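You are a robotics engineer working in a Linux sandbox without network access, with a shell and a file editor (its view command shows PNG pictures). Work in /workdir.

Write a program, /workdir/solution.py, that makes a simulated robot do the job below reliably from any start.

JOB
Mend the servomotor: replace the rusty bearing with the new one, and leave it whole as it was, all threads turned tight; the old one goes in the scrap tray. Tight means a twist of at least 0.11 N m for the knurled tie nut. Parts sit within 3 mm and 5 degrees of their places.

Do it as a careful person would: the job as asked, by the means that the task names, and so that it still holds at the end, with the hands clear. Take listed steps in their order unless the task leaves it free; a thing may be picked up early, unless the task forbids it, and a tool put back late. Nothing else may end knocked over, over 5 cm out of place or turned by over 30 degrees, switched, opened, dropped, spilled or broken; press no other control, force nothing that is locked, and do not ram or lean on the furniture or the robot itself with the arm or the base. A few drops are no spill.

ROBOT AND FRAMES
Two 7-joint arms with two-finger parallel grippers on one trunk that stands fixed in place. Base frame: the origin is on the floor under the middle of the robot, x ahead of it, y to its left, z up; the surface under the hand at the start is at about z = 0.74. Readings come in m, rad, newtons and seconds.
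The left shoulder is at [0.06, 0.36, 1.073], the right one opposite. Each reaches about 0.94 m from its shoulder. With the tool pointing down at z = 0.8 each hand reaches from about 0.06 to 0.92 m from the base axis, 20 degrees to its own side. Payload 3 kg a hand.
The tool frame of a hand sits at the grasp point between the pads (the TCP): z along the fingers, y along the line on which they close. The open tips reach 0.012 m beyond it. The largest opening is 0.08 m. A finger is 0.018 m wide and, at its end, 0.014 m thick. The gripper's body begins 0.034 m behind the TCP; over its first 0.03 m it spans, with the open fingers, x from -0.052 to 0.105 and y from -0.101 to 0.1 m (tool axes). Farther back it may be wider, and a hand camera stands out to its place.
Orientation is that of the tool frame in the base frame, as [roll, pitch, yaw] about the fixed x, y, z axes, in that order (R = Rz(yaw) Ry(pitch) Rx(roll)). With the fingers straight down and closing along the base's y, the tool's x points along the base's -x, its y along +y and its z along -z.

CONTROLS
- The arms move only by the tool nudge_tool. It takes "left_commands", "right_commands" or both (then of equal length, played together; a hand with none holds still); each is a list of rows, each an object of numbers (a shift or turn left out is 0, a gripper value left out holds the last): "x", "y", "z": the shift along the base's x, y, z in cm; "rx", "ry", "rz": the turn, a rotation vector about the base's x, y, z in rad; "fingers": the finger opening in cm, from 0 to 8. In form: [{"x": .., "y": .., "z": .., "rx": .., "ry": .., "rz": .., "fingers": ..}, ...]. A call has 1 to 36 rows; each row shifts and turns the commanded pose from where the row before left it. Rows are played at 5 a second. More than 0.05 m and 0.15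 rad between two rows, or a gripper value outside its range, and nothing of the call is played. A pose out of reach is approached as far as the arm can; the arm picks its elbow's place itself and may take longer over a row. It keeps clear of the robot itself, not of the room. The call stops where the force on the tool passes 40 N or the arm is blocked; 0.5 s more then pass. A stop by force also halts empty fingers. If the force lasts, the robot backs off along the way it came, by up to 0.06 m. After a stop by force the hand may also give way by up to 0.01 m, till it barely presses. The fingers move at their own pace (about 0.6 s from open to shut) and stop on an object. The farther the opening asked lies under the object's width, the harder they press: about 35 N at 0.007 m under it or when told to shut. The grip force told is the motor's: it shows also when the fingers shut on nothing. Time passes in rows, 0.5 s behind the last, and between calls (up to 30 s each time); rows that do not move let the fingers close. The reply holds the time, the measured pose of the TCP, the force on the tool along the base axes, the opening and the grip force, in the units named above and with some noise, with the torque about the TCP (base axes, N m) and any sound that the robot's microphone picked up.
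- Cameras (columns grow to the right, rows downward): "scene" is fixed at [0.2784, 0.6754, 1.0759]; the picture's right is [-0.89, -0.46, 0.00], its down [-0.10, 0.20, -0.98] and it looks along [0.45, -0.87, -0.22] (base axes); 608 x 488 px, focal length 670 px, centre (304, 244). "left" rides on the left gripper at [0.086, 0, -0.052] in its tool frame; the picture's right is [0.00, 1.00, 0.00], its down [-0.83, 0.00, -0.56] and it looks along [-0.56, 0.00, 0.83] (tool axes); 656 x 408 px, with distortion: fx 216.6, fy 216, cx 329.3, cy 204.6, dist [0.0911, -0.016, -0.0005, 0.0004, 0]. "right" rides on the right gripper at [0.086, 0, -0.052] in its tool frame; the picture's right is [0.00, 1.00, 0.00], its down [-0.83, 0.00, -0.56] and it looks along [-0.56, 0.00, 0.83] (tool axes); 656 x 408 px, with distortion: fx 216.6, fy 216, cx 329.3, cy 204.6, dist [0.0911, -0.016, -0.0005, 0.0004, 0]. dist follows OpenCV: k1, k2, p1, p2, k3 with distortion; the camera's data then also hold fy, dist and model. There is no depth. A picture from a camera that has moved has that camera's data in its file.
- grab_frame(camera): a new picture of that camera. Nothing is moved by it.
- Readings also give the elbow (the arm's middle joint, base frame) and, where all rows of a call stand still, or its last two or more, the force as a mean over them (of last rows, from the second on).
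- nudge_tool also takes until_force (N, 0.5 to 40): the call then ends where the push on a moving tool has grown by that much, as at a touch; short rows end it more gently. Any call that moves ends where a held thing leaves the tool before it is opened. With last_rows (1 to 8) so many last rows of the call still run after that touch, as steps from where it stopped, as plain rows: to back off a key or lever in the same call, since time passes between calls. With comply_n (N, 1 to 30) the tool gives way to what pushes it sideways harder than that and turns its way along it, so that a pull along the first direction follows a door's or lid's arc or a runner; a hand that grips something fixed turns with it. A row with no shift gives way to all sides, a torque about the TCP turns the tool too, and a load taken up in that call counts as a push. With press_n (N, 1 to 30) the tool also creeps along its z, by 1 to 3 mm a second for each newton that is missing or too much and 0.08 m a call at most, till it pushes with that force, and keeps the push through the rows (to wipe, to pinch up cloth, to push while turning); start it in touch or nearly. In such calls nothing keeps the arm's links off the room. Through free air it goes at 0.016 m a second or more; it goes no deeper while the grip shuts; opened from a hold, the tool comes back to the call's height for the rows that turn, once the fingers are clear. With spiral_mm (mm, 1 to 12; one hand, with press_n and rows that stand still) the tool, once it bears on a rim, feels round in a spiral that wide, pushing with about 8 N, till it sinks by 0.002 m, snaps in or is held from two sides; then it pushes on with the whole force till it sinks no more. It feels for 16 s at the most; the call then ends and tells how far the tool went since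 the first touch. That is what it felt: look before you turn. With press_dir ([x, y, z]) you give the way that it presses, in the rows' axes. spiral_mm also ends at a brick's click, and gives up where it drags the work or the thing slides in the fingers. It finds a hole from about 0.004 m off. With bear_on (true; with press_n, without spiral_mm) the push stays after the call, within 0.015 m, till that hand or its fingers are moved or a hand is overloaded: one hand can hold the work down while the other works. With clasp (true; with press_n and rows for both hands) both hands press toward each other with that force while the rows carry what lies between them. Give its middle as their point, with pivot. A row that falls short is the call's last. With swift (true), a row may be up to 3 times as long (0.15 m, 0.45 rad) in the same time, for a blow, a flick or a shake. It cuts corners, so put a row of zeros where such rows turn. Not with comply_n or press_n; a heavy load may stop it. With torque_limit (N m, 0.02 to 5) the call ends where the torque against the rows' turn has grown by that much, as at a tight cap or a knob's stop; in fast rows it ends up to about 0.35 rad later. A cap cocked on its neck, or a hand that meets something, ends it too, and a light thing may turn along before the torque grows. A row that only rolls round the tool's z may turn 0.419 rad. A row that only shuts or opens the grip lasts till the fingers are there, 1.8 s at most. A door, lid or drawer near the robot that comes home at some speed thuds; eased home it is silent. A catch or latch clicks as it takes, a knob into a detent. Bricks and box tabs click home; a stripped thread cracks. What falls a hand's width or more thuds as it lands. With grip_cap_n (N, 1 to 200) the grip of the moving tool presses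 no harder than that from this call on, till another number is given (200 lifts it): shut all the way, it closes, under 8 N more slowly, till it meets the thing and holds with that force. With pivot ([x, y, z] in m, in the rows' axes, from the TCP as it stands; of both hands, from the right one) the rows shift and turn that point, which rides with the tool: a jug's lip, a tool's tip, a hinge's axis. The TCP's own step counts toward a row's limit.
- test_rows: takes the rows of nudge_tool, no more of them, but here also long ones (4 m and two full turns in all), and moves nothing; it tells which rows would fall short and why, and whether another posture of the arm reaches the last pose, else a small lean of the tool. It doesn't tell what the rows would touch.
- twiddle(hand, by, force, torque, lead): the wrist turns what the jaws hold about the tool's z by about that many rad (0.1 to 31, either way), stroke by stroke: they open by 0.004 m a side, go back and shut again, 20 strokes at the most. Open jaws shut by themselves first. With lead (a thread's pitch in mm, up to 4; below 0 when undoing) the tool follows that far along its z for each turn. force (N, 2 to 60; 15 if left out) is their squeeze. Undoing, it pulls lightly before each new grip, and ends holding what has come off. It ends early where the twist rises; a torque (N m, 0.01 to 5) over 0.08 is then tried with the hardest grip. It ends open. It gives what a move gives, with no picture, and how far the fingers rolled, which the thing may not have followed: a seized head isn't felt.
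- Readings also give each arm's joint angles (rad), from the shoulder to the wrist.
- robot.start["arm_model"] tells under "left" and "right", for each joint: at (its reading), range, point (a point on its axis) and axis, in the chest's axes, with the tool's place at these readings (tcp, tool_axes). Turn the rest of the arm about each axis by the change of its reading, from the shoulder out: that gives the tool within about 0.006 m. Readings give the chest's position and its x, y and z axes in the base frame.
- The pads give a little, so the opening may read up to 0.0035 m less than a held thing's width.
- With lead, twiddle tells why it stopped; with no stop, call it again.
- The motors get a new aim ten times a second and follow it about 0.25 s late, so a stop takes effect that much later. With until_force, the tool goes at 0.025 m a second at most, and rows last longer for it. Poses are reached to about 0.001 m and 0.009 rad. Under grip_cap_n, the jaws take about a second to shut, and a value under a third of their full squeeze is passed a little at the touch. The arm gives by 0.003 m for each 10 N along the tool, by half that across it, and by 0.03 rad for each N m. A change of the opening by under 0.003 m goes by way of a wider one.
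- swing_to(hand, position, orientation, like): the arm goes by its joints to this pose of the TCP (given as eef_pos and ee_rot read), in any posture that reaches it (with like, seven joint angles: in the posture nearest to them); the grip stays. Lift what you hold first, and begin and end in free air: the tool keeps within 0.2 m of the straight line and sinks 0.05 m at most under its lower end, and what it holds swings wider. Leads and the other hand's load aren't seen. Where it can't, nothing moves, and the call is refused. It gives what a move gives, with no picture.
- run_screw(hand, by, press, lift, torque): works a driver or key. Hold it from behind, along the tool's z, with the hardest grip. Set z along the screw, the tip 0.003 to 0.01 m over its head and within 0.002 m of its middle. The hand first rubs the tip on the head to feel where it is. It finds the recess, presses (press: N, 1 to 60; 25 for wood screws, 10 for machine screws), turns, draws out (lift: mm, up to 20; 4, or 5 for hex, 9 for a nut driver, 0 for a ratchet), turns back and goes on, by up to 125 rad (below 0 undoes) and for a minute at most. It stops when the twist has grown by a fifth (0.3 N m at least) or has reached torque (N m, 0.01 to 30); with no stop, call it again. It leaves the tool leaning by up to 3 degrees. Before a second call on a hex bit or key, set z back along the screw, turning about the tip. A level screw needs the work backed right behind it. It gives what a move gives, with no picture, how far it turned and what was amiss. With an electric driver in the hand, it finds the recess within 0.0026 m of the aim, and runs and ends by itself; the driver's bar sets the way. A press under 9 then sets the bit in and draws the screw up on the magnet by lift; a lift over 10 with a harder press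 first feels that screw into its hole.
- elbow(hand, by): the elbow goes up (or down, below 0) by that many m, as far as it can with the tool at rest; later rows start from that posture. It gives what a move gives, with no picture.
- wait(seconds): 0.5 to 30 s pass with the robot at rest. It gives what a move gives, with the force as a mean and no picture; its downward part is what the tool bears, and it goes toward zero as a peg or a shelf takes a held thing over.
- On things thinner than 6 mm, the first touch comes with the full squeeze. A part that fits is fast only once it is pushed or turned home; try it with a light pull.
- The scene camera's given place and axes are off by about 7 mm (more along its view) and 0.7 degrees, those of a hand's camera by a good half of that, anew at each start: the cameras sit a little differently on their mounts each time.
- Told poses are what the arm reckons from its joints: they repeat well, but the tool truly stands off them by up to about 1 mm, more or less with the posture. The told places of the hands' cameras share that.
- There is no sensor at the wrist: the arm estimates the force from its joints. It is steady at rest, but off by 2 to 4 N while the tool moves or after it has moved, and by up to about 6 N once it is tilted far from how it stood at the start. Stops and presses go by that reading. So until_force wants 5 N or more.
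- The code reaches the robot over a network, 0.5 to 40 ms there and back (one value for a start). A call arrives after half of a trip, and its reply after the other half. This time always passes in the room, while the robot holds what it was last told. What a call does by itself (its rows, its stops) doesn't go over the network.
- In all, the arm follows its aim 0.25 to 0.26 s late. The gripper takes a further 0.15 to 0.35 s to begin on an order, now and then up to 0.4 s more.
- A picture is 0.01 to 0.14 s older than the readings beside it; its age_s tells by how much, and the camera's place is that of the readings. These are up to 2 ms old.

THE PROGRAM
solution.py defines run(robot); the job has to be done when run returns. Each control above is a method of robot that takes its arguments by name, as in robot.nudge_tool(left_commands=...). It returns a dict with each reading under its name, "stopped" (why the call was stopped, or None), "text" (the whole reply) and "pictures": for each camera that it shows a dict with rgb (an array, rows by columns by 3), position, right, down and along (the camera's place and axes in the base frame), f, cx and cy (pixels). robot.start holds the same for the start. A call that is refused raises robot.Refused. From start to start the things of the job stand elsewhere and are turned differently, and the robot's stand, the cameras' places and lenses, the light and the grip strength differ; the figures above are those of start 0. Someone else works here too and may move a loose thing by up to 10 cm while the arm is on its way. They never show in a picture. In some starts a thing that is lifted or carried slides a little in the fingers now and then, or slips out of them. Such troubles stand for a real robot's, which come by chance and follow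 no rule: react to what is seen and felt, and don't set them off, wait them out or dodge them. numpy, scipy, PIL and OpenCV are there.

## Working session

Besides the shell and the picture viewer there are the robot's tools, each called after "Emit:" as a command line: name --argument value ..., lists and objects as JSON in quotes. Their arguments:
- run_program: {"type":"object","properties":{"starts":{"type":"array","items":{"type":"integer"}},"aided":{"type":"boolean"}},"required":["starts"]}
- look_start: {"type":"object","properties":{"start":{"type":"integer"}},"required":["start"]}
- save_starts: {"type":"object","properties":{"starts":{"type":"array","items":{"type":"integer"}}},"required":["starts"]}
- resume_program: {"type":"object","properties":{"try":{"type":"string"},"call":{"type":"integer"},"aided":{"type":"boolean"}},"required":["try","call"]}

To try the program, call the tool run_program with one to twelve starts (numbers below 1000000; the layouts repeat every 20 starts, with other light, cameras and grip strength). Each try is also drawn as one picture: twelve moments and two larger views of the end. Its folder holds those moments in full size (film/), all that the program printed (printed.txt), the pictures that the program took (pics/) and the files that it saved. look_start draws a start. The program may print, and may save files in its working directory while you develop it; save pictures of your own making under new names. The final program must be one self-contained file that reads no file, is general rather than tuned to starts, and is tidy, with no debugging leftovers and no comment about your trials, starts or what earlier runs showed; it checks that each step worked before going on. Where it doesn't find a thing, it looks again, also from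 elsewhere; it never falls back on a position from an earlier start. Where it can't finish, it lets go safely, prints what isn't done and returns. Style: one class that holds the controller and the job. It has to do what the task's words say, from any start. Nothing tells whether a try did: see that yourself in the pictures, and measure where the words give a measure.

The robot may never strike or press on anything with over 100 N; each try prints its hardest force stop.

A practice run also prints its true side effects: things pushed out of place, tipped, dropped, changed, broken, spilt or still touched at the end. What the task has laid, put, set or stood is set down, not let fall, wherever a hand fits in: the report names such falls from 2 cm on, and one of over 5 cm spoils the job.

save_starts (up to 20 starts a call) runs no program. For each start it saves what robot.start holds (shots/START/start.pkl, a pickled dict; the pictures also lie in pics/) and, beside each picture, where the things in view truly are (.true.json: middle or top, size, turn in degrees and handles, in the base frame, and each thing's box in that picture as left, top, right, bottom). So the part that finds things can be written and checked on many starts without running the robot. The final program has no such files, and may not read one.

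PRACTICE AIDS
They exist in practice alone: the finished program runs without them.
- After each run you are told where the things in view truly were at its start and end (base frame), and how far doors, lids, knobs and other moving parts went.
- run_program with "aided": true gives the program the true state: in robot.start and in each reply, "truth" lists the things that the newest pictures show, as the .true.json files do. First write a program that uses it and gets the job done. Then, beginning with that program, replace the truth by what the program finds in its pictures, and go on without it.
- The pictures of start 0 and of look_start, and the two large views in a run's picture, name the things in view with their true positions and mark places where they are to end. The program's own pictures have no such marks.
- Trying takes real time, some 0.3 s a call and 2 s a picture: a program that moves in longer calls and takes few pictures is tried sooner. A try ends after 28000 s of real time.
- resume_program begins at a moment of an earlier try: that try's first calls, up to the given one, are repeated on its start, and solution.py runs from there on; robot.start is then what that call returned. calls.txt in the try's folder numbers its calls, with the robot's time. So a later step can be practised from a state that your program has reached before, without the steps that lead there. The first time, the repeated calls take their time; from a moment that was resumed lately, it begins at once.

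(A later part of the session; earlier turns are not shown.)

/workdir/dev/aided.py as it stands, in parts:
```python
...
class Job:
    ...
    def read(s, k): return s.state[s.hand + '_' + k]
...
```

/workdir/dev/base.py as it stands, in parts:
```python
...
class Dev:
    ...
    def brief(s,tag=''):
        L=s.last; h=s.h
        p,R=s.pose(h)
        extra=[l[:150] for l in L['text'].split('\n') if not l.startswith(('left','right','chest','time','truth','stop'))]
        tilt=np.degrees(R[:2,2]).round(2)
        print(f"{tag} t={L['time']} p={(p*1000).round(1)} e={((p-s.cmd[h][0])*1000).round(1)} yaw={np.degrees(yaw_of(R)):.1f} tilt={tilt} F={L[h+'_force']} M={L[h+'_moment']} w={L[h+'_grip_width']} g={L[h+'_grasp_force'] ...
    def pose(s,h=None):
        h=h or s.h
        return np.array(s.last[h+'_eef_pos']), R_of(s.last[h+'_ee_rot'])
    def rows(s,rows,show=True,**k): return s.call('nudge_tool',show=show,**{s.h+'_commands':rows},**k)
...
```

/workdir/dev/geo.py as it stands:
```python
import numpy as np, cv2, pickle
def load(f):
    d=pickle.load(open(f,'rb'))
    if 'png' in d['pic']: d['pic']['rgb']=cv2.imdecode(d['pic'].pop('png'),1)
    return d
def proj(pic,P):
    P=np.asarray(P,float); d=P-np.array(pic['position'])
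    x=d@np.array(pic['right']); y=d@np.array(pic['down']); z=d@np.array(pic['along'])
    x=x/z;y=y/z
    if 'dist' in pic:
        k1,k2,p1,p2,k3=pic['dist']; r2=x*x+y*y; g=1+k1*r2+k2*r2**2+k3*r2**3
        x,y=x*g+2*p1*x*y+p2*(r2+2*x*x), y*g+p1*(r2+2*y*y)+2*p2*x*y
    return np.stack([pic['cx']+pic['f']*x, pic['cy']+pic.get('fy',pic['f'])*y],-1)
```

View /tmp/v/a.png

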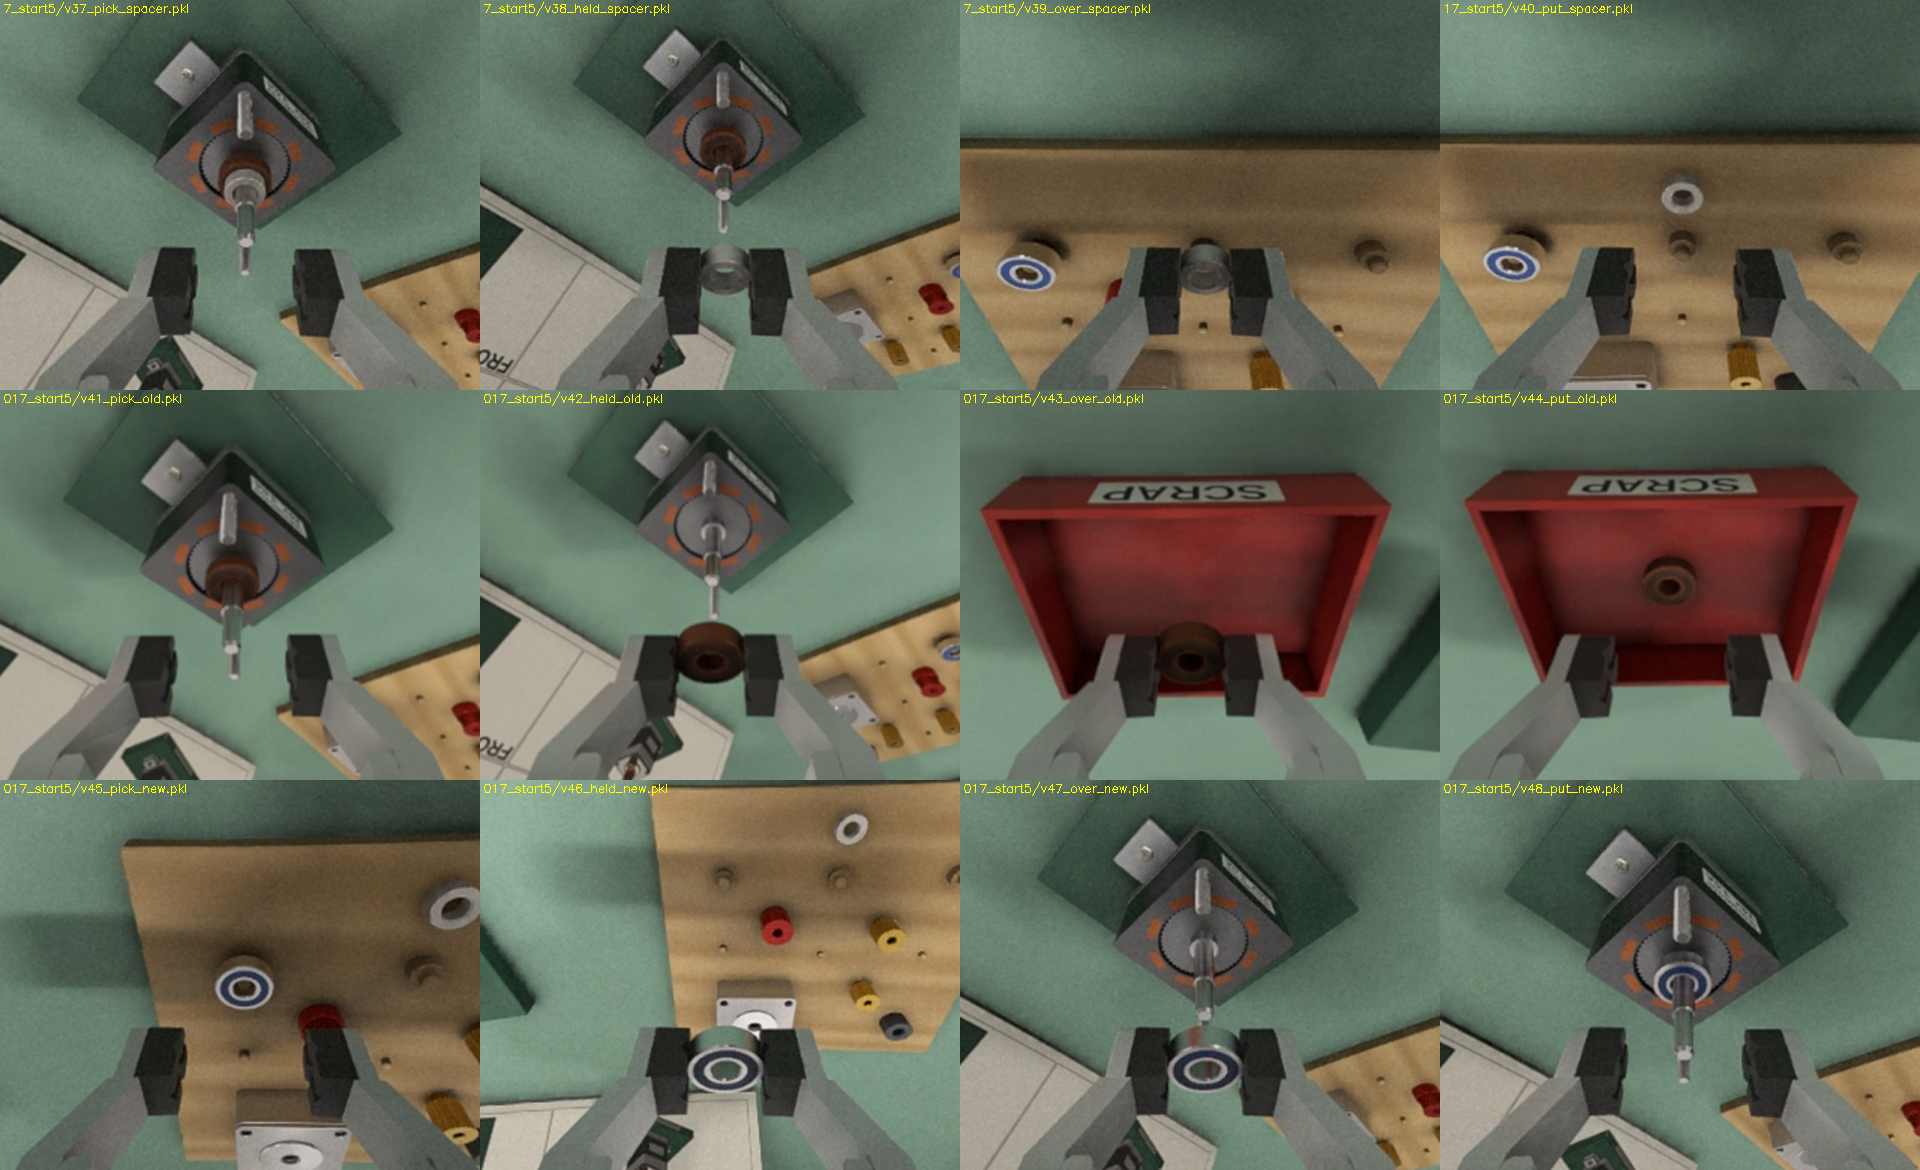

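```bash
cd /workdir; cat > dev/vis.py <<'E'
import math
import cv2
import numpy as np
from scipy.spatial.transform import Rotation

MM = 0.001
UP = np.array([0.0, 0.0, 1.0])
TABLE = 0.74

def disc(radius, z0, z1=None, x=0.0, y=0.0):
    return (x, y, radius, radius, radius, z0, z0 if z1 is None else z1)

STUD = 23.5
STUDS = ((-STUD, STUD), (STUD, -STUD))
SHAPES = {
    'stand': [(0, 0, 70, 55, 0.5, 0, 10), (0, 0, 28.5, 28.5, 3, 10, 62), disc(19, 62), disc(4, 62, 88), disc(3.2, 88, 103)]
             + [disc(2.5, 62, 90, x, y) for x, y in STUDS],
    'board': [(0, 0, 110, 110, 0.5, 0, 9)],
    'tray': [(0, 0, 55, 45, 0.5, 0, 24), (0, 0, 50, 40, 0.5, 24, 24)],
    'pulley': [disc(10, -9, 9), disc(3.2, 9), disc(3.2, -9)],
    'nut': [disc(8.5, -9.5, 9.5), disc(2.6, 9.5), disc(2.6, -9.5)],
    'cap': [(0, 0, 29, 29, 3, -10, 10), disc(15, 10, 11.5), disc(4.5, 11.5)] + [disc(2.7, 10, 10, x, y) for x in (-STUD, STUD) for y in (-STUD, STUD)],
    'spacer': [disc(8, -3, 3), disc(4.2, 3), disc(4.2, -3)],
    'old': [disc(11, -3.5, 3.5), disc(4.1, 3.5), disc(4.1, -3.5)],
    'new': [disc(11, -3.5, 3.5)] + [disc(r, z) for r in (4.1, 6.2, 9.3) for z in (-3.5, 3.5)],
}
SEATS = {'old': (0, 0, 69.5), 'new': (0, 0, 69.5), 'spacer': (0, 0, 76), 'cap': (0, 0, 72), 'nut 1': (*STUDS[0], 91.5), 'nut 2': (*STUDS[1], 91.5), 'pulley': (0, 0, 97)}

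def turned(pose):
    return Rotation.from_euler('xyz', pose[3:6]).as_matrix()

class Vis:
    def __init__(self):
        self.mount = {'left': np.zeros(6), 'right': np.zeros(6)}

    def make_view(self, picture, state, hand):
        rgb = picture['rgb'].astype(np.float32)
        return {'hand': hand, 'image': cv2.GaussianBlur(rgb, (0, 0), 0.8), 'eye': np.array(picture['position']),
                'axes': np.array([picture[k] for k in ('right', 'down', 'along')]),
                'focal': np.array([picture['f'], picture.get('fy', picture['f'])]), 'centre': np.array([picture['cx'], picture['cy']]),
                'dist': picture.get('dist', [0] * 5), 'tool': np.r_[state[hand + '_eef_pos'], state[hand + '_ee_rot']],
                'opening': state[hand + '_grip_width']}

    def camera(self, view, mount=None):
        mount = self.mount[view['hand']] if mount is None else mount
        return view['eye'] + mount[:3] @ view['axes'], turned(mount).T @ view['axes']

    def project(self, view, points, mount=None):
        eye, axes = self.camera(view, mount)
        ray = (points - eye) @ axes.T
        depth = np.maximum(ray[..., 2], 1e-3)
        x, y = np.clip(ray[..., 0] / depth, -1.8, 1.8), np.clip(ray[..., 1] / depth, -1.2, 1.2)
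        k1, k2, p1, p2, k3 = view['dist']
        r2 = x * x + y * y
        gain = 1 + r2 * (k1 + r2 * (k2 + r2 * k3))
        bent = np.stack([x * gain + 2 * p1 * x * y + p2 * (r2 + 2 * x * x), y * gain + 2 * p2 * x * y + p1 * (r2 + 2 * y * y)], -1)
        return view['centre'] + view['focal'] * bent

    def fingers(self, view):
        half = view['opening'] / 2 / MM
        return [s for side in (-1, 1) for s in ((0, side * (half + 8), 11, 9, 0, -12, 14), (0, side * (half + 14), 13, 14, 0, -45, -8))]

    def hidden(self, points, eye, shape, pose):
        axes = turned(pose)
        start, end = (points - pose[:3]) @ axes / MM, (eye - pose[:3]) @ axes / MM
        angle = np.arange(24) * math.pi / 12
        normals = np.r_[np.c_[np.cos(angle), np.sin(angle), 0 * angle], [UP, -UP]]
        result = np.zeros(len(points), bool)
        for x, y, a, b, r, z0, z1 in shape:
            if z1 > z0:
                limit = np.r_[normals[:24, :2] @ (x, y) + abs(normals[:24, :2]) @ (a - r, b - r) + r, z1, -z0] - 0.2
                gap = start @ normals.T - limit
                rate = (end - start) @ normals.T + 1e-9
                enter = np.where(rate < 0, -gap / rate, 0).max(1)
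                leave = np.where(rate > 0, -gap / rate, 1).min(1)
                result |= np.maximum(enter, 0) < leave
        return result

    def outline(self, view, shape, pose, others=()):
        eye, axes = self.camera(view)[0], turned(pose)
        local_eye = (eye - pose[:3]) @ axes / MM
        points, tangents = [], []
        for x, y, a, b, r, z0, z1 in shape:
            if a == r:
                angle = np.linspace(0, 2 * math.pi, int(12 + 3 * r), endpoint=False)
                rim, along = r * np.c_[np.cos(angle), np.sin(angle)], np.c_[-np.sin(angle), np.cos(angle)]
                extremes = rim
            else:
                t = np.linspace(-1, 1, int(8 + a / 3))[:, None]
                rim = np.concatenate([np.r_[t * (a - r - 1, 0) + (0, s * b), t * (0, b - r - 1) + (s * a, 0)] for s in (-1, 1)])
                along = np.tile(np.repeat(np.eye(2), len(t), 0), (2, 1))
                extremes = []
            for z in {z0, z1}:
                points.append(np.c_[rim + (x, y), np.full(len(rim), z)])
                tangents.append(np.c_[along, np.zeros(len(rim))])
            to_eye = local_eye[:2] - (x, y)
            if z1 - z0 > 3 and len(extremes) and np.hypot(*to_eye) > 1.5 * r:
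                for side in (-1, 1):
                    angle = math.atan2(to_eye[1], to_eye[0]) + side * math.acos(r / np.hypot(*to_eye))
                    z = np.arange(z0 + 1, z1, 2.0)
                    points.append(np.c_[0 * z + x + r * math.cos(angle), 0 * z + y + r * math.sin(angle), z])
                    tangents.append(np.tile(UP, (len(z), 1)))
        points, tangents = np.concatenate(points) * MM, np.concatenate(tangents)
        world = points @ axes.T + pose[:3]
        pixels = self.project(view, world)
        seen = np.all((pixels > 3) & (pixels < np.array(view['image'].shape[1::-1]) - 4), 1)
        for blocker, place in [(shape, pose), (self.fingers(view), view['tool']), *others]:
            seen &= ~self.hidden(world, eye, blocker, place)
        step = self.project(view, world + tangents @ axes.T * 1e-4) - pixels
        normals = step[:, ::-1] * (1, -1) / (np.linalg.norm(step, axis=1, keepdims=True) + 1e-12)
        return points[seen], pixels[seen], normals[seen]

    def nearest_edges(self, view, pixels, normals, reach):
        steps = np.arange(-reach - 1, reach + 1.01, 0.5)
        line = (pixels[:, None] + normals[:, None] * steps[:, None]).astype(np.float32)
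        side = (normals[:, None, ::-1] * (1, -1)).astype(np.float32)
        profile = sum(cv2.remap(view['image'], line + k * side, None, cv2.INTER_LINEAR, borderMode=cv2.BORDER_REPLICATE) for k in (-1, 0, 1)) / 3
        slope = np.linalg.norm(profile[:, 2:] - profile[:, :-2], axis=2) / (profile.mean((1, 2))[:, None] + 30)
        before, peak, after = slope[:, :-2], slope[:, 1:-1], slope[:, 2:]
        merit = np.sqrt(peak) * (peak > before) * (peak >= after) * np.exp(-(steps[2:-2] / reach) ** 2)
        index = np.arange(len(pixels)), merit.argmax(1)
        shift = steps[2:-2][index[1]] + 0.25 * np.clip((after - before)[index] / ((2 * peak - before - after)[index] + 1e-6), -1, 1)
        return shift, (merit[index] > 0) * np.clip((peak[index] - 0.025) / 0.08, 0, 1)

    def fit(self, views, shape, pose, spread, others=(), reaches=(4, 3, 2, 2)):
        hand = views[0]['hand']
        spread = np.r_[spread, np.zeros(12 - len(spread))]
        first = np.r_[pose, self.mount[hand]]
        free = np.eye(12)[spread > 0] * spread
        amount = np.zeros(len(free))
        for reach in reaches:
            pose = (first + amount @ free)[:6]
            found = []
            for view in views:
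                points, pixels, normals = self.outline(view, shape, pose, others)
                if len(points) > 8:
                    shift, weight = self.nearest_edges(view, pixels, normals, reach)
                    found.append((view, points, pixels + normals * shift[:, None], normals, weight))
            if not found:
                return pose, 0.0
            def misses(amount):
                state = first + amount @ free
                return np.concatenate([np.sum((self.project(v, p @ turned(state).T + state[:3], state[6:]) - e) * n, 1) for v, p, e, n, _ in found])
            strength = np.concatenate([f[4] for f in found])
            miss = misses(amount)
            slopes = np.array([(misses(amount + 1e-3 * e) - miss) / 1e-3 for e in np.eye(len(free))]).T
            for _ in range(6):
                weight = strength / (1 + (miss / (0.25 * reach)) ** 2) ** 2
                change = -np.linalg.solve(slopes.T * weight @ slopes + np.eye(len(free)), slopes.T * weight @ miss + amount)
                amount, miss = amount + change, miss + slopes @ change
            self.mount[hand] = (first + amount @ free)[6:]
        self.last = found, miss
        return (first + amount @ free)[:6], float(np.mean(strength * np.exp(-(miss / 0.9) ** 2)))

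    def edge_maps(self, view):
        if 'edges' not in view:
            image = cv2.GaussianBlur(view['image'], (0, 0), 0.7)
            level = cv2.blur(image.mean(2), (7, 7)) + 30
            dx, dy = (cv2.Sobel(image, cv2.CV_32F, *order, scale=0.125) for order in ((1, 0), (0, 1)))
            maps = []
            for angle in np.arange(8) * math.pi / 8:
                along = np.linalg.norm(dx * math.cos(angle) + dy * math.sin(angle), axis=2) / level
                across = np.linalg.norm(dy * math.cos(angle) - dx * math.sin(angle), axis=2) / level
                edge = np.clip(along - across, 0, None)
                edge = edge / (edge + 0.06)
                maps.append(cv2.GaussianBlur(edge, (0, 0), 0.6) - 0.7 * cv2.blur(edge, (11, 11)))
            view['edges'] = np.array(maps)
        return view['edges']

    def scan(self, view, shape, poses, shifts, others=()):
        maps, best = self.edge_maps(view), (-1.0, poses[0])
        for pose in poses:
            points, _, normals = self.outline(view, shape, pose, others)
            if len(points) > 8:
                keep = slice(None, None, 1 + len(points) // 200)
                pixels = self.project(view, (points[keep] @ turned(pose).T + pose[:3]) + shifts[:, None])
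                pixels = np.clip(np.rint(pixels), 0, np.array(maps.shape[:0:-1]) - 1).astype(int)
                slot = np.rint(np.arctan2(normals[keep, 1], normals[keep, 0]) * 8 / math.pi).astype(int) % 8
                score = maps[slot, pixels[..., 1], pixels[..., 0]].mean(1)
                if score.max() > best[0]:
                    best = score.max(), pose + np.r_[shifts[score.argmax()], 0, 0, 0]
        return best[1], best[0]

    def motor(self, fitted):
        shape = list(SHAPES['stand'])
        for name in fitted:
            u, v, w = SEATS[name]
            shape += [(x + u, y + v, a, b, r, z0 + w, z1 + w) for x, y, a, b, r, z0, z1 in SHAPES[name.split()[0]]]
        return shape

def grid(radius, step, heights=(0.0,)):
    t = np.arange(-radius, radius + step / 2, step)
    return np.array([(x, y, z) for x in t for y in t for z in heights if x * x + y * y <= radius * radius * 1.1])
E
cat > dev/h.py <<'E'
import sys,glob,pickle,time; sys.path.insert(0,'/workdir/dev')
from vis import *
from geo import load
np.set_printoptions(precision=2,suppress=True,linewidth=160)
def getview(V,f):
    d=load(f); v=V.make_view(d['pic'],d['read'],d['hand']); v['truth']=d['truth']; v['rgb']=d['pic']['rgb']; v['file']=f; return v
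def tpose(v,word,near=None):
    c=[t for t in v['truth'] if word in t['name']]
    if not c: return None
    t=min(c,key=lambda t:0 if near is None else np.linalg.norm(np.array(t['centre'][:2])-near[:2]))
    z=TABLE if word in('stand','board','tray') else t['centre'][2]
    return np.array([*t['centre'][:2],z,0,0,math.radians(t['yaw'])])
def draw(V,v,shape,pose,others=(),scale=4,half=None,centre=None):
    pts,px,n=V.outline(v,shape,pose,others)
    c=(px.min(0)+px.max(0))/2 if centre is None else V.project(v,centre)
    half=half or (np.ptp(px,axis=0).max()/2+8)
    size=int(scale) if scale>20 else int(2*half*scale); k=size/(2*half)
    M=np.array([[k,0,size/2-k*c[0]],[0,k,size/2-k*c[1]]])
    im=cv2.warpAffine(np.ascontiguousarray(v['rgb'][:,:,::-1]),M,(size,size),flags=cv2.INTER_CUBIC)
    for p in px@M[:,:2].T+M[:,2]: cv2.circle(im,tuple(int(x) for x in np.rint(p*16)),16,(0,255,255),-1,cv2.LINE_AA,4)
    return im
def sheet(ims,cols,out='/tmp/v/a.png'):
    h=max(i.shape[0] for i in ims); w=max(i.shape[1] for i in ims); M=np.zeros((-(-len(ims)//cols)*h,cols*w,3),np.uint8)
    for k,i in enumerate(ims): M[k//cols*h:k//cols*h+i.shape[0],k%cols*w:k%cols*w+i.shape[1]]=i
    cv2.imwrite(out,M)
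ALL=['cap','nut 1','nut 2','pulley']
def calibrate(V,views,pose,shape):
    seen=[]
    for v in views:
        p,_=V.scan(v,shape,[pose],grid(0.016,0.001,(-0.006,-0.002,0.002,0.006)))
        p,q=V.fit([v],shape,p,[0.005,0.005,0.005,0,0,0.05]); seen.append(p)
    A=np.concatenate([np.c_[np.eye(3)[:,:2],-v['axes'].T] for v in views]); b=np.concatenate([p[:3]-UP*pose[2] for p in seen])
    x=np.linalg.lstsq(A,b,rcond=None)[0]
    V.mount[views[0]['hand']][:3]+=x[2:]; pose=np.r_[x[:2],pose[2],0,0,np.median([p[5] for p in seen])]
    return V.fit(views,shape,pose,[0.003,0.003,0,0,0,0.03]+[0.004]*3+[0.01]*3,reaches=(4,3,2,2,2))
E
cat > /tmp/t1.py <<'E'
from h import *
for s in (0,1,2,3,5,6,7,8,9,13,14,19):
  V=Vis()
  for hand,rng in (('left',range(3,8)),('right',range(10,15))):
    views=[getview(V,f'runs/017_start{s}/v{i:02d}_cal.pkl') for i in rng]
    tp=tpose(views[0],'stand'); t0=time.time()
    shape=V.motor(ALL); p,q=calibrate(V,views,tp+[0.003,-0.002,0,0,0,0.02],shape)
    per=np.array([V.fit([v],shape,p,[0.003,0.003,0,0,0,0.03])[0]-p for v in views])
    print(s,hand,'err',(p-tp)[:2]*1e3,'%.2f'%np.degrees(p[5]-tp[5]),'q %.2f'%q,'mount',V.mount[hand][:3]*1e3,np.degrees(V.mount[hand][3:]),'per-view rms %.2f'%(1e3*np.sqrt((per[:,:2]**2).mean())),'%.1fs'%(time.time()-t0))
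    if s==5 and hand=='left': sheet([draw(V,v,shape,p,scale=900) for v in views[1:3]],2)
E
PYTHONPATH=dev python /tmp/t1.py
```

```text
Traceback (most recent call last):
  File "/tmp/t1.py", line 1, in <module>
    from h import *
  File "/workdir/dev/h.py", line 2, in <module>
    from vis import *
  File "/workdir/dev/vis.py", line 2, in <module>
    import cv2
ModuleNotFoundError: No module named 'cv2'
```

View /tmp/v/a.png

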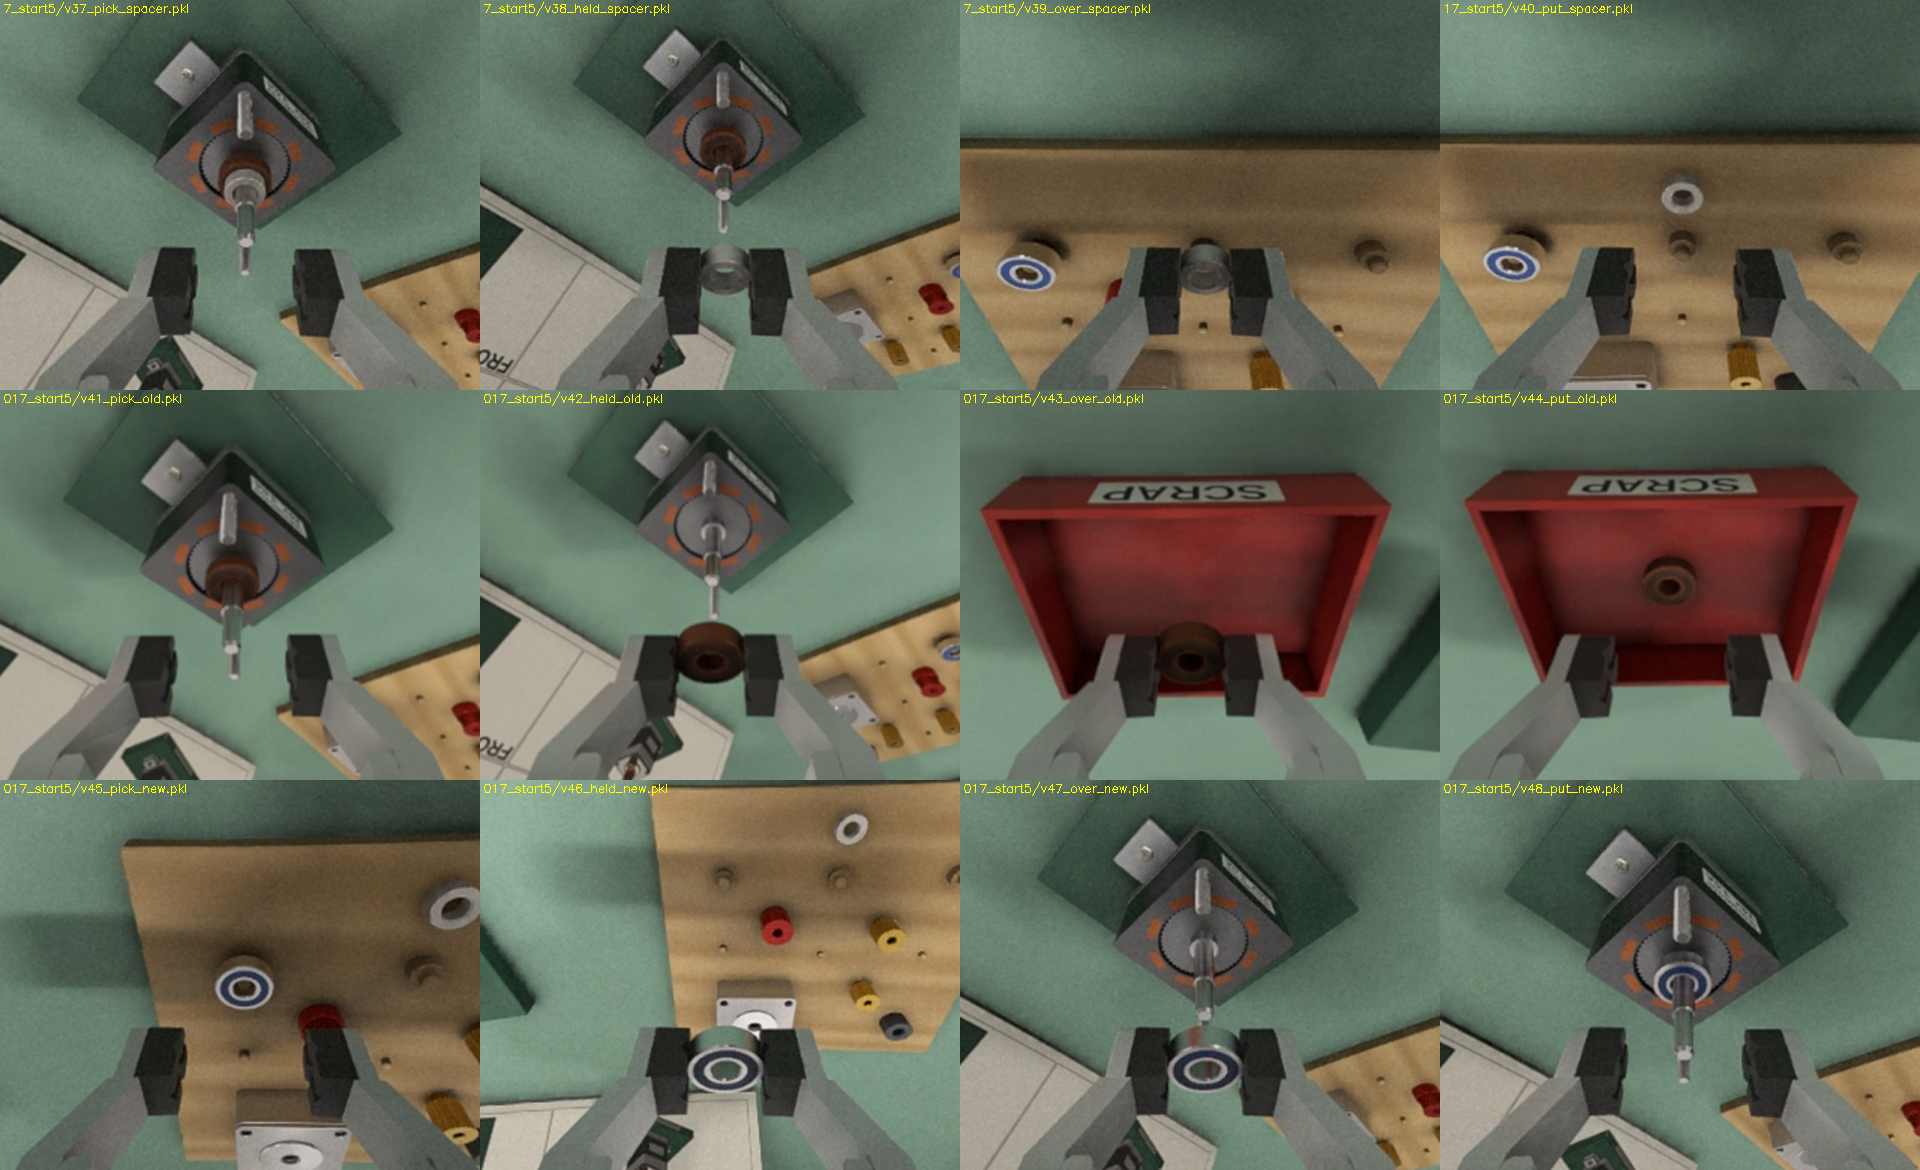

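```bash
cd /workdir; cp /tmp/t1.py dev/t_cal.py; python dev/t_cal.py
```

```text
0 left err [-0.88 -0.13] 0.31 q 0.58 mount [0.64 1.75 2.43] [ 0.23 -0.15 -0.08] per-view rms 0.05 1.3s
0 right err [ 0.22 -0.04] -0.53 q 0.48 mount [ 0.89  0.05 -1.13] [-0.09  0.06  0.04] per-view rms 0.06 1.2s
1 left err [ 0.08 -0.49] -0.46 q 0.59 mount [-0.25 -2.79 -6.11] [-0.08  0.33  0.29] per-view rms 0.13 1.2s
1 right err [0.17 0.33] -0.60 q 0.58 mount [-2.24  1.77  0.32] [-0.17 -0.01  0.03] per-view rms 0.10 1.2s
2 left err [-0.24  0.79] -0.33 q 0.58 mount [ 0.07 -0.71 -0.73] [0.06 0.28 0.22] per-view rms 0.12 1.2s
2 right err [-0.34  0.88] -0.79 q 0.55 mount [-1.83  1.27 -7.53] [ 0.03 -0.01  0.02] per-view rms 0.05 1.2s
3 left err [ 0.7  -0.51] 0.16 q 0.59 mount [ 4.12 -0.73  3.39] [ 0.29 -0.17 -0.07] per-view rms 0.06 1.1s
3 right err [-0.08 -0.97] 0.23 q 0.57 mount [-3.37  0.13 -7.08] [0.04 0.18 0.12] per-view rms 0.10 1.2s
5 left err [0.2  0.67] 0.24 q 0.56 mount [-1.18  3.45  0.54] [-0.08 -0.28 -0.26] per-view rms 0.13 1.2s
5 right err [-0.45  0.37] 0.77 q 0.57 mount [ 2.73  3.34 -5.35] [-0.14  0.08  0.09] per-view rms 0.08 1.2s
6 left err [-0.13 -0.  ] -0.11 q 0.58 mount [ 2.39 -0.57  4.62] [-0.01  0.12  0.07] per-view rms 0.07 1.1s
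6 right err [0.18 0.68] -0.65 q 0.57 mount [-0.34 -6.29 -1.99] [-0.09 -0.04 -0.06] per-view rms 0.10 1.2s
7 left err [-0.18  0.13] -0.21 q 0.53 mount [ 1.12 -3.53  6.62] [-0.11  0.19  0.07] per-view rms 0.10 1.1s
7 right err [0.9  0.56] 0.04 q 0.55 mount [-4.03 -7.46 -1.86] [-0.17  0.21  0.14] per-view rms 0.08 1.2s
8 left err [-0.31 -0.05] -0.11 q 0.56 mount [-2.75 -1.18  2.88] [0.28 0.06 0.06] per-view rms 0.07 1.2s
8 right err [ 0.67 -0.54] -0.19 q 0.55 mount [-1.53 -1.46  0.44] [-0.04 -0.3  -0.18] per-view rms 0.09 1.1s
9 left err [ 0.11 -0.84] -0.40 q 0.57 mount [ 1.94 -0.41 -2.14] [ 0.12 -0.11 -0.15] per-view rms 0.10 1.1s
9 right err [-0.65 -0.53] -0.16 q 0.56 mount [ 4.34  1.77 -2.43] [0.33 0.18 0.21] per-view rms 0.09 1.2s
13 left err [0.19 0.79] -0.13 q 0.59 mount [-1.7   2.03  4.  ] [0.2  0.25 0.17] per-view rms 0.10 1.1s
13 right err [0.64 0.09] -0.33 q 0.58 mount [-1.57  0.61 -0.79] [0.09 0.13 0.14] per-view rms 0.08 1.2s
14 left err [ 0.56 -0.15] 0.29 q 0.53 mount [ 3.49 -5.09  1.42] [-0.1   0.11  0.11] per-view rms 0.09 1.2s
14 right err [ 0.64 -1.28] 0.19 q 0.59 mount [-2.94  0.01 -3.6 ] [-0.23 -0.12 -0.03] per-view rms 0.08 1.2s
19 left err [0.35 0.42] -0.50 q 0.58 mount [0.45 1.77 1.63] [-0.54  0.13  0.07] per-view rms 0.09 1.2s
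19 right err [-0.99  0.74] -0.17 q 0.58 mount [ 1.23 -0.32  0.85] [-0.2  -0.2  -0.15] per-view rms 0.11 1.2s
```

View /tmp/v/a.png

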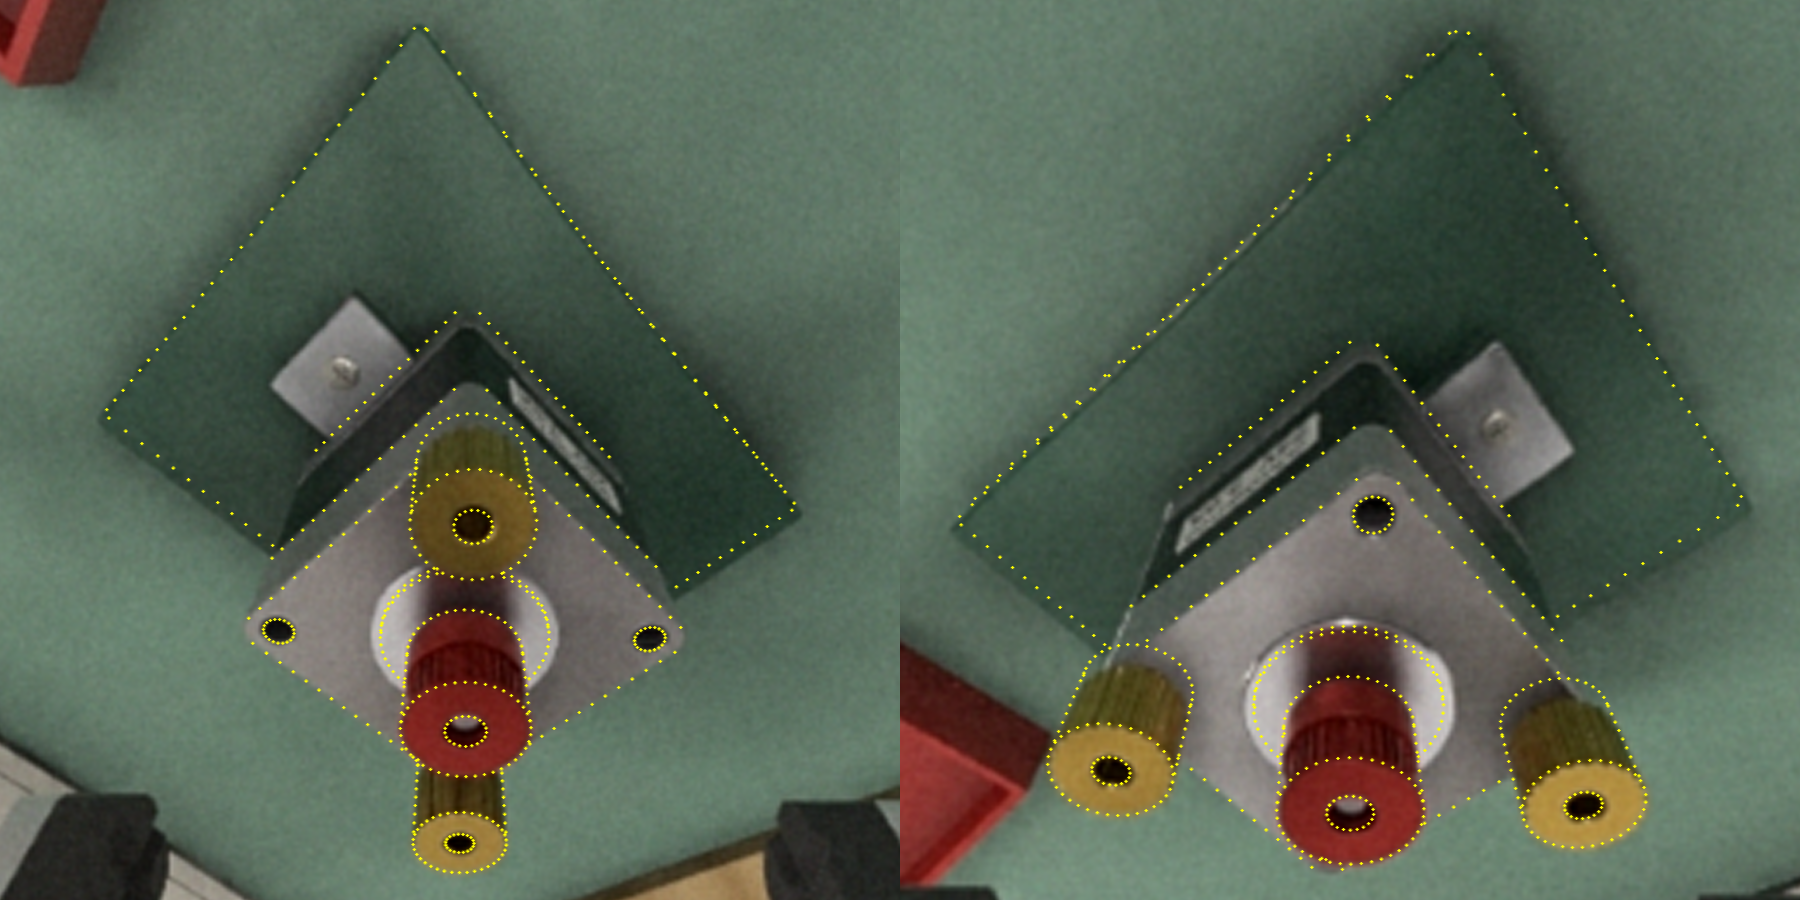

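```bash
cd /workdir; cat >> dev/h.py <<'E'
STARTS=(0,1,2,3,5,6,7,8,9,13,14,19)
def calibrated(s,run='017',redo=False):
    import os
    f=f'/tmp/v/cal_{run}_{s}.pkl'; V=Vis()
    if redo or not os.path.exists(f):
        out={}
        for hand,rng in (('left',range(3,8)),('right',range(10,15))):
            views=[getview(V,f'runs/{run}_start{s}/v{i:02d}_cal.pkl') for i in rng]
            out[hand]=calibrate(V,views,tpose(views[0],'stand'),V.motor(ALL))[0]
        pickle.dump((V.mount,out),open(f,'wb'))
    V.mount,V.pose0=pickle.load(open(f,'rb')); return V
def files(s,pat,run='017'): return sorted(glob.glob(f'runs/{run}_start{s}/v*_{pat}.pkl'))
E
cat > dev/t_geo.py <<'E'
from h import *
from scipy.ndimage import maximum_filter
def ringmap(V,v,shape,pose,cx,cy,sizes,zs,rect=None,shrink=2.0,others=()):
    # mean edge strength over (size,z)
    eye=V.camera(v)[0]; R=turned(pose)
    if 'g' not in v:
        v['g']=[cv2.Sobel(v['image'],cv2.CV_32F,*o,scale=0.125) for o in((1,0),(0,1))]; v['l']=cv2.blur(v['image'].mean(2),(7,7))+30
    a=np.linspace(0,2*np.pi,40,endpoint=False)
    if rect is None: d=np.c_[np.cos(a),np.sin(a)]; base=0*d; tan=d[:,::-1]*(-1,1)
    else:
        t=np.linspace(-.8,.8,10)[:,None]; base=np.concatenate([np.r_[t*(rect[0],0)+(0,s*rect[1]),t*(0,rect[1])+(s*rect[0],0)] for s in(-1,1)])
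        d=np.concatenate([np.repeat([[0,s],[s,0]],10,0) for s in(-1,1)]).astype(float); tan=d[:,::-1]*(-1,1)
    P=np.zeros((len(sizes),len(zs),40,3)); P[...,:2]=base+(cx,cy)+sizes[:,None,None,None]*d; P[...,2]=zs[None,:,None]
    W=P.reshape(-1,3)*MM@R.T+pose[:3]; px=V.project(v,W); st=V.project(v,W+np.tile(np.c_[tan,np.zeros(40)],(len(W)//40,1))@R.T*1e-4)-px
    n=st[:,::-1]*(1,-1)/np.linalg.norm(st,axis=1,keepdims=True); m=px.astype(np.float32).reshape(-1,40,2)
    gx,gy=(cv2.remap(g,m,None,cv2.INTER_CUBIC).reshape(-1,3) for g in v['g']); l=cv2.remap(v['l'],m,None,cv2.INTER_LINEAR).ravel()
    e=np.linalg.norm(gx*n[:,:1]+gy*n[:,1:],axis=1)/np.maximum(l,30); e=e/(e+0.15)
    return e.reshape(len(sizes),len(zs),40).mean(2)
def peaks(name,M,sizes,zs,k=5):
    pk=np.argwhere((M==maximum_filter(M,5))); pk=sorted(pk,key=lambda p:-M[tuple(p)])[:k]
    print(name,'  '.join(f"r{sizes[i]:.1f} z{zs[j]:.1f} ({M[i,j]:.2f})" for i,j in pk))
    im=cv2.resize(((M.T[::-1]-M.min())/np.ptp(M)*255).astype(np.uint8),(300,400),interpolation=cv2.INTER_NEAREST); im=cv2.cvtColor(im,cv2.COLOR_GRAY2BGR); cv2.putText(im,f"{name} r{sizes[0]:.0f}..{sizes[-1]:.0f} z{zs[0]:.0f}..{zs[-1]:.0f}",(3,12),0,0.4,(0,255,255),1); return im
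if __name__=='__main__':
    acc={}
    spec={'plate':(0,0,np.arange(-3,3.1,.25),np.arange(-3,20,.5),(70,55)),'body':(0,0,np.arange(-2,2.1,.1),np.arange(8,86,.5),(28.5,28.5)),
      'axis':(0,0,np.arange(2,18,.2),np.arange(78,110,.4),None),'nut':(-STUD,STUD,np.arange(1.5,10,.15),np.arange(78,104,.4),None),'hole':(STUD,STUD,np.arange(1.5,4,.1),np.arange(78,86,.2),None)}
    for s in STARTS[:8]:
        V=calibrated(s,redo=True)
        for f in files(s,'cal'):
            v=getview(V,f)
            for k,(cx,cy,sz,zs,rect) in spec.items(): acc[k]=acc.get(k,0)+ringmap(V,v,None,V.pose0[v['hand']],cx,cy,sz,zs,rect)/80
    sheet([peaks(k,acc[k],spec[k][2],spec[k][3],7) for k in spec],5)
E
python dev/t_geo.py
```

```text
plate r0.8 z14.5 (0.32)  r2.8 z19.5 (0.21)
body r0.6 z82.0 (0.44)  r1.4 z64.5 (0.40)  r0.4 z28.5 (0.35)  r0.8 z17.5 (0.29)  r1.2 z20.0 (0.29)
axis r2.0 z104.0 (0.66)  r3.2 z106.4 (0.66)  r10.0 z106.0 (0.62)  r9.6 z96.0 (0.53)  r9.8 z88.4 (0.50)  r16.6 z84.0 (0.45)  r8.4 z78.0 (0.43)
nut r2.4 z100.8 (0.78)  r8.4 z101.2 (0.55)  r8.5 z88.0 (0.45)  r4.3 z96.8 (0.38)  r5.5 z97.6 (0.38)  r3.0 z92.8 (0.32)  r3.0 z78.0 (0.31)
hole r2.6 z82.0 (0.73)  r1.5 z84.4 (0.54)
```

```bash
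cd /workdir; python - <<'E'
s=open('dev/vis.py').read()
s=s.replace("(0, 0, 70, 55, 0.5, 0, 10), (0, 0, 28.5, 28.5, 3, 10, 62)","(0, 0, 70.5, 55.5, 0.5, 0, 14.5), (0, 0, 29, 29, 3, 14.5, 28.5), (0, 0, 28.5, 28.5, 3, 28.5, 62)")
s=s.replace("'nut': [disc(8.5, -9.5, 9.5), disc(2.6, 9.5), disc(2.6, -9.5)]","'nut': [disc(8.4, -3.5, 9.5), disc(5, -9.5, -3.5), disc(2.4, 9.5), disc(2.4, -9.5)]")
s=s.replace("disc(15, 10, 11.5), disc(4.5, 11.5)] + [disc(2.7,","disc(16.4, 10, 11.5), disc(4.5, 11.5)] + [disc(2.6,")
open('dev/vis.py','w').write(s)
E
cat > dev/t_geo2.py <<'E'
from t_geo import *
acc={};cnt={};S={}
def add(k,V,v,pose,cx,cy,sz,zs,rect=None):
    acc[k]=acc.get(k,0)+ringmap(V,v,None,pose,cx,cy,sz,zs,rect); cnt[k]=cnt.get(k,0)+1; S[k]=(sz,zs)
A=np.arange; ims=[]
for s in STARTS:
    V=calibrated(s,redo=True)
    for pat,fitted in (('held_old',[]),('over_new',[]),('held_spacer',['old']),('pick_old',['old']),('put_new',['new']),('pick_spacer',['old','spacer']),('held_cap',['old','spacer']),('pick_cap',['cap'])):
        for f in files(s,pat):
            v=getview(V,f); sh=V.motor(fitted); p,q=V.fit([v],sh,tpose(v,'stand'),[.002,.002,0,0,0,.03])
            if not fitted:
                add('stator',V,v,p,0,0,A(-2,2.1,.1),A(8,70,.5),(28.5,28.5)); add('rotor',V,v,p,0,0,A(2,24,.2),A(56,108,.4)); add('stud',V,v,p,*STUDS[0],A(1.5,4,.1),A(58,94,.4)); add('stud',V,v,p,*STUDS[1],A(1.5,4,.1),A(58,94,.4))
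            elif fitted==['cap']: add('cap',V,v,p,0,0,A(2,18,.2),A(78,108,.4))
            else: add('+'.join(fitted),V,v,p,0,0,A(2,13,.2),A(62,84,.4))
            if s==7 and pat in('over_new','pick_cap','pick_spacer'): ims.append(draw(V,v,sh,p,scale=640,half=70,centre=p[:3]+UP*.07))
    for k,word,pats in (('new','new b',['pick_new']),('spacer','spacer',['put_spacer','pick_spacerb']),('old','rusty',['put_old']),('nut','nut',['put_nut0','pick_nut0b']),('pulley','pulley',['put_pulley'])):
        for pat in pats:
            for f in files(s,pat)[:1]:
                v=getview(V,f); t=tpose(v,word,v['tool']); t[2]={'new':.7585,'spacer':.752,'old':.7475,'nut':.7585,'pulley':.758}[k]; p,q=V.fit([v],SHAPES[k],t,[.002,.002,0,0,0,0]); add(k+'_loose',V,v,p,0,0,A(2,13,.2),A(-12,12,.4))
    v=getview(V,files(s,'board')[0]); p,q=V.fit([v],SHAPES['board'],tpose(v,'board'),[.002,.002,0,0,0,.03]); add('board',V,v,p,0,0,A(-3,3,.25),A(-3,14,.5),(110,110))
    if s==7: ims.append(draw(V,v,SHAPES['board'],p,scale=640))
    v=getview(V,files(s,'tray')[0]); p,q=V.fit([v],SHAPES['tray'],tpose(v,'tray'),[.002,.002,0,0,0,.03]); add('tray',V,v,p,0,0,A(-8,3,.25),A(-3,28,.5),(55,45))
    if s==7: ims.append(draw(V,v,SHAPES['tray'],p,scale=640))
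for k in acc: peaks(k,acc[k]/cnt[k],*S[k],7)
sheet(ims,3)
E
python dev/t_geo2.py
```

```text
stator r0.3 z62.0 (0.53)  r-2.0 z52.0 (0.46)  r-1.2 z56.5 (0.43)  r2.0 z40.0 (0.40)  r2.0 z36.5 (0.39)  r2.0 z59.5 (0.37)  r2.0 z68.5 (0.37)
rotor r18.4 z60.4 (0.56)  r20.2 z61.2 (0.53)  r2.2 z103.2 (0.51)  r6.2 z66.0 (0.45)  r4.2 z87.2 (0.44)  r21.2 z56.0 (0.42)  r2.0 z84.0 (0.40)
stud r3.2 z65.6 (0.40)  r2.9 z74.0 (0.39)  r2.6 z62.4 (0.38)  r2.9 z72.0 (0.38)  r1.5 z90.4 (0.36)  r2.9 z78.8 (0.36)  r2.9 z80.0 (0.36)
old r11.0 z72.4 (0.48)  r11.4 z67.6 (0.45)  r10.0 z74.4 (0.45)  r2.0 z83.2 (0.41)  r4.2 z80.0 (0.37)  r4.0 z77.2 (0.34)  r7.4 z77.2 (0.33)
new r9.0 z72.8 (0.64)  r11.2 z72.8 (0.63)  r10.0 z74.4 (0.60)  r6.2 z72.8 (0.58)  r10.2 z71.2 (0.57)  r8.6 z76.0 (0.53)  r9.0 z69.6 (0.52)
old+spacer r8.6 z74.4 (0.59)  r8.4 z78.0 (0.49)  r11.0 z72.0 (0.47)  r11.6 z68.4 (0.46)  r5.2 z78.8 (0.44)  r3.6 z66.0 (0.39)  r5.0 z68.0 (0.38)
cap r5.2 z83.6 (0.61)  r16.8 z83.2 (0.54)  r2.2 z103.2 (0.50)  r3.0 z80.8 (0.50)  r4.0 z86.8 (0.44)  r2.0 z84.4 (0.43)  r2.0 z100.8 (0.37)
new_loose r4.2 z3.2 (0.80)  r6.2 z3.6 (0.76)  r9.0 z3.6 (0.75)  r11.0 z3.6 (0.72)  r5.0 z1.6 (0.71)  r5.4 z4.8 (0.71)  r10.2 z2.0 (0.68)
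spacer_loose r4.2 z2.8 (0.70)  r8.0 z3.2 (0.64)  r2.6 z0.0 (0.59)  r6.2 z0.4 (0.52)  r6.0 z5.6 (0.52)  r2.4 z-4.0 (0.51)  r4.2 z-1.6 (0.50)
old_loose r4.0 z3.2 (0.70)  r10.4 z2.4 (0.48)  r10.6 z-4.0 (0.47)  r8.0 z-1.2 (0.47)  r2.0 z0.4 (0.46)  r9.2 z4.0 (0.43)  r9.4 z0.4 (0.42)
nut_loose r2.6 z9.2 (0.81)  r8.4 z9.6 (0.64)  r5.8 z6.0 (0.47)  r3.6 z3.6 (0.46)  r9.0 z-2.8 (0.40)  r7.4 z-6.0 (0.38)  r8.8 z-8.0 (0.37)
pulley_loose r3.2 z8.8 (0.77)  r9.8 z8.8 (0.54)  r9.4 z-10.0 (0.50)  r7.0 z4.8 (0.43)  r4.6 z2.0 (0.42)  r8.8 z-2.0 (0.40)  r10.2 z0.0 (0.37)
board r0.0 z8.5 (0.48)  r-3.0 z-3.0 (0.06)
tray r-3.0 z24.0 (0.62)  r-1.0 z19.0 (0.59)  r1.5 z15.5 (0.56)  r-3.0 z4.0 (0.48)  r-1.0 z-0.5 (0.45)  r-5.5 z9.5 (0.41)
```

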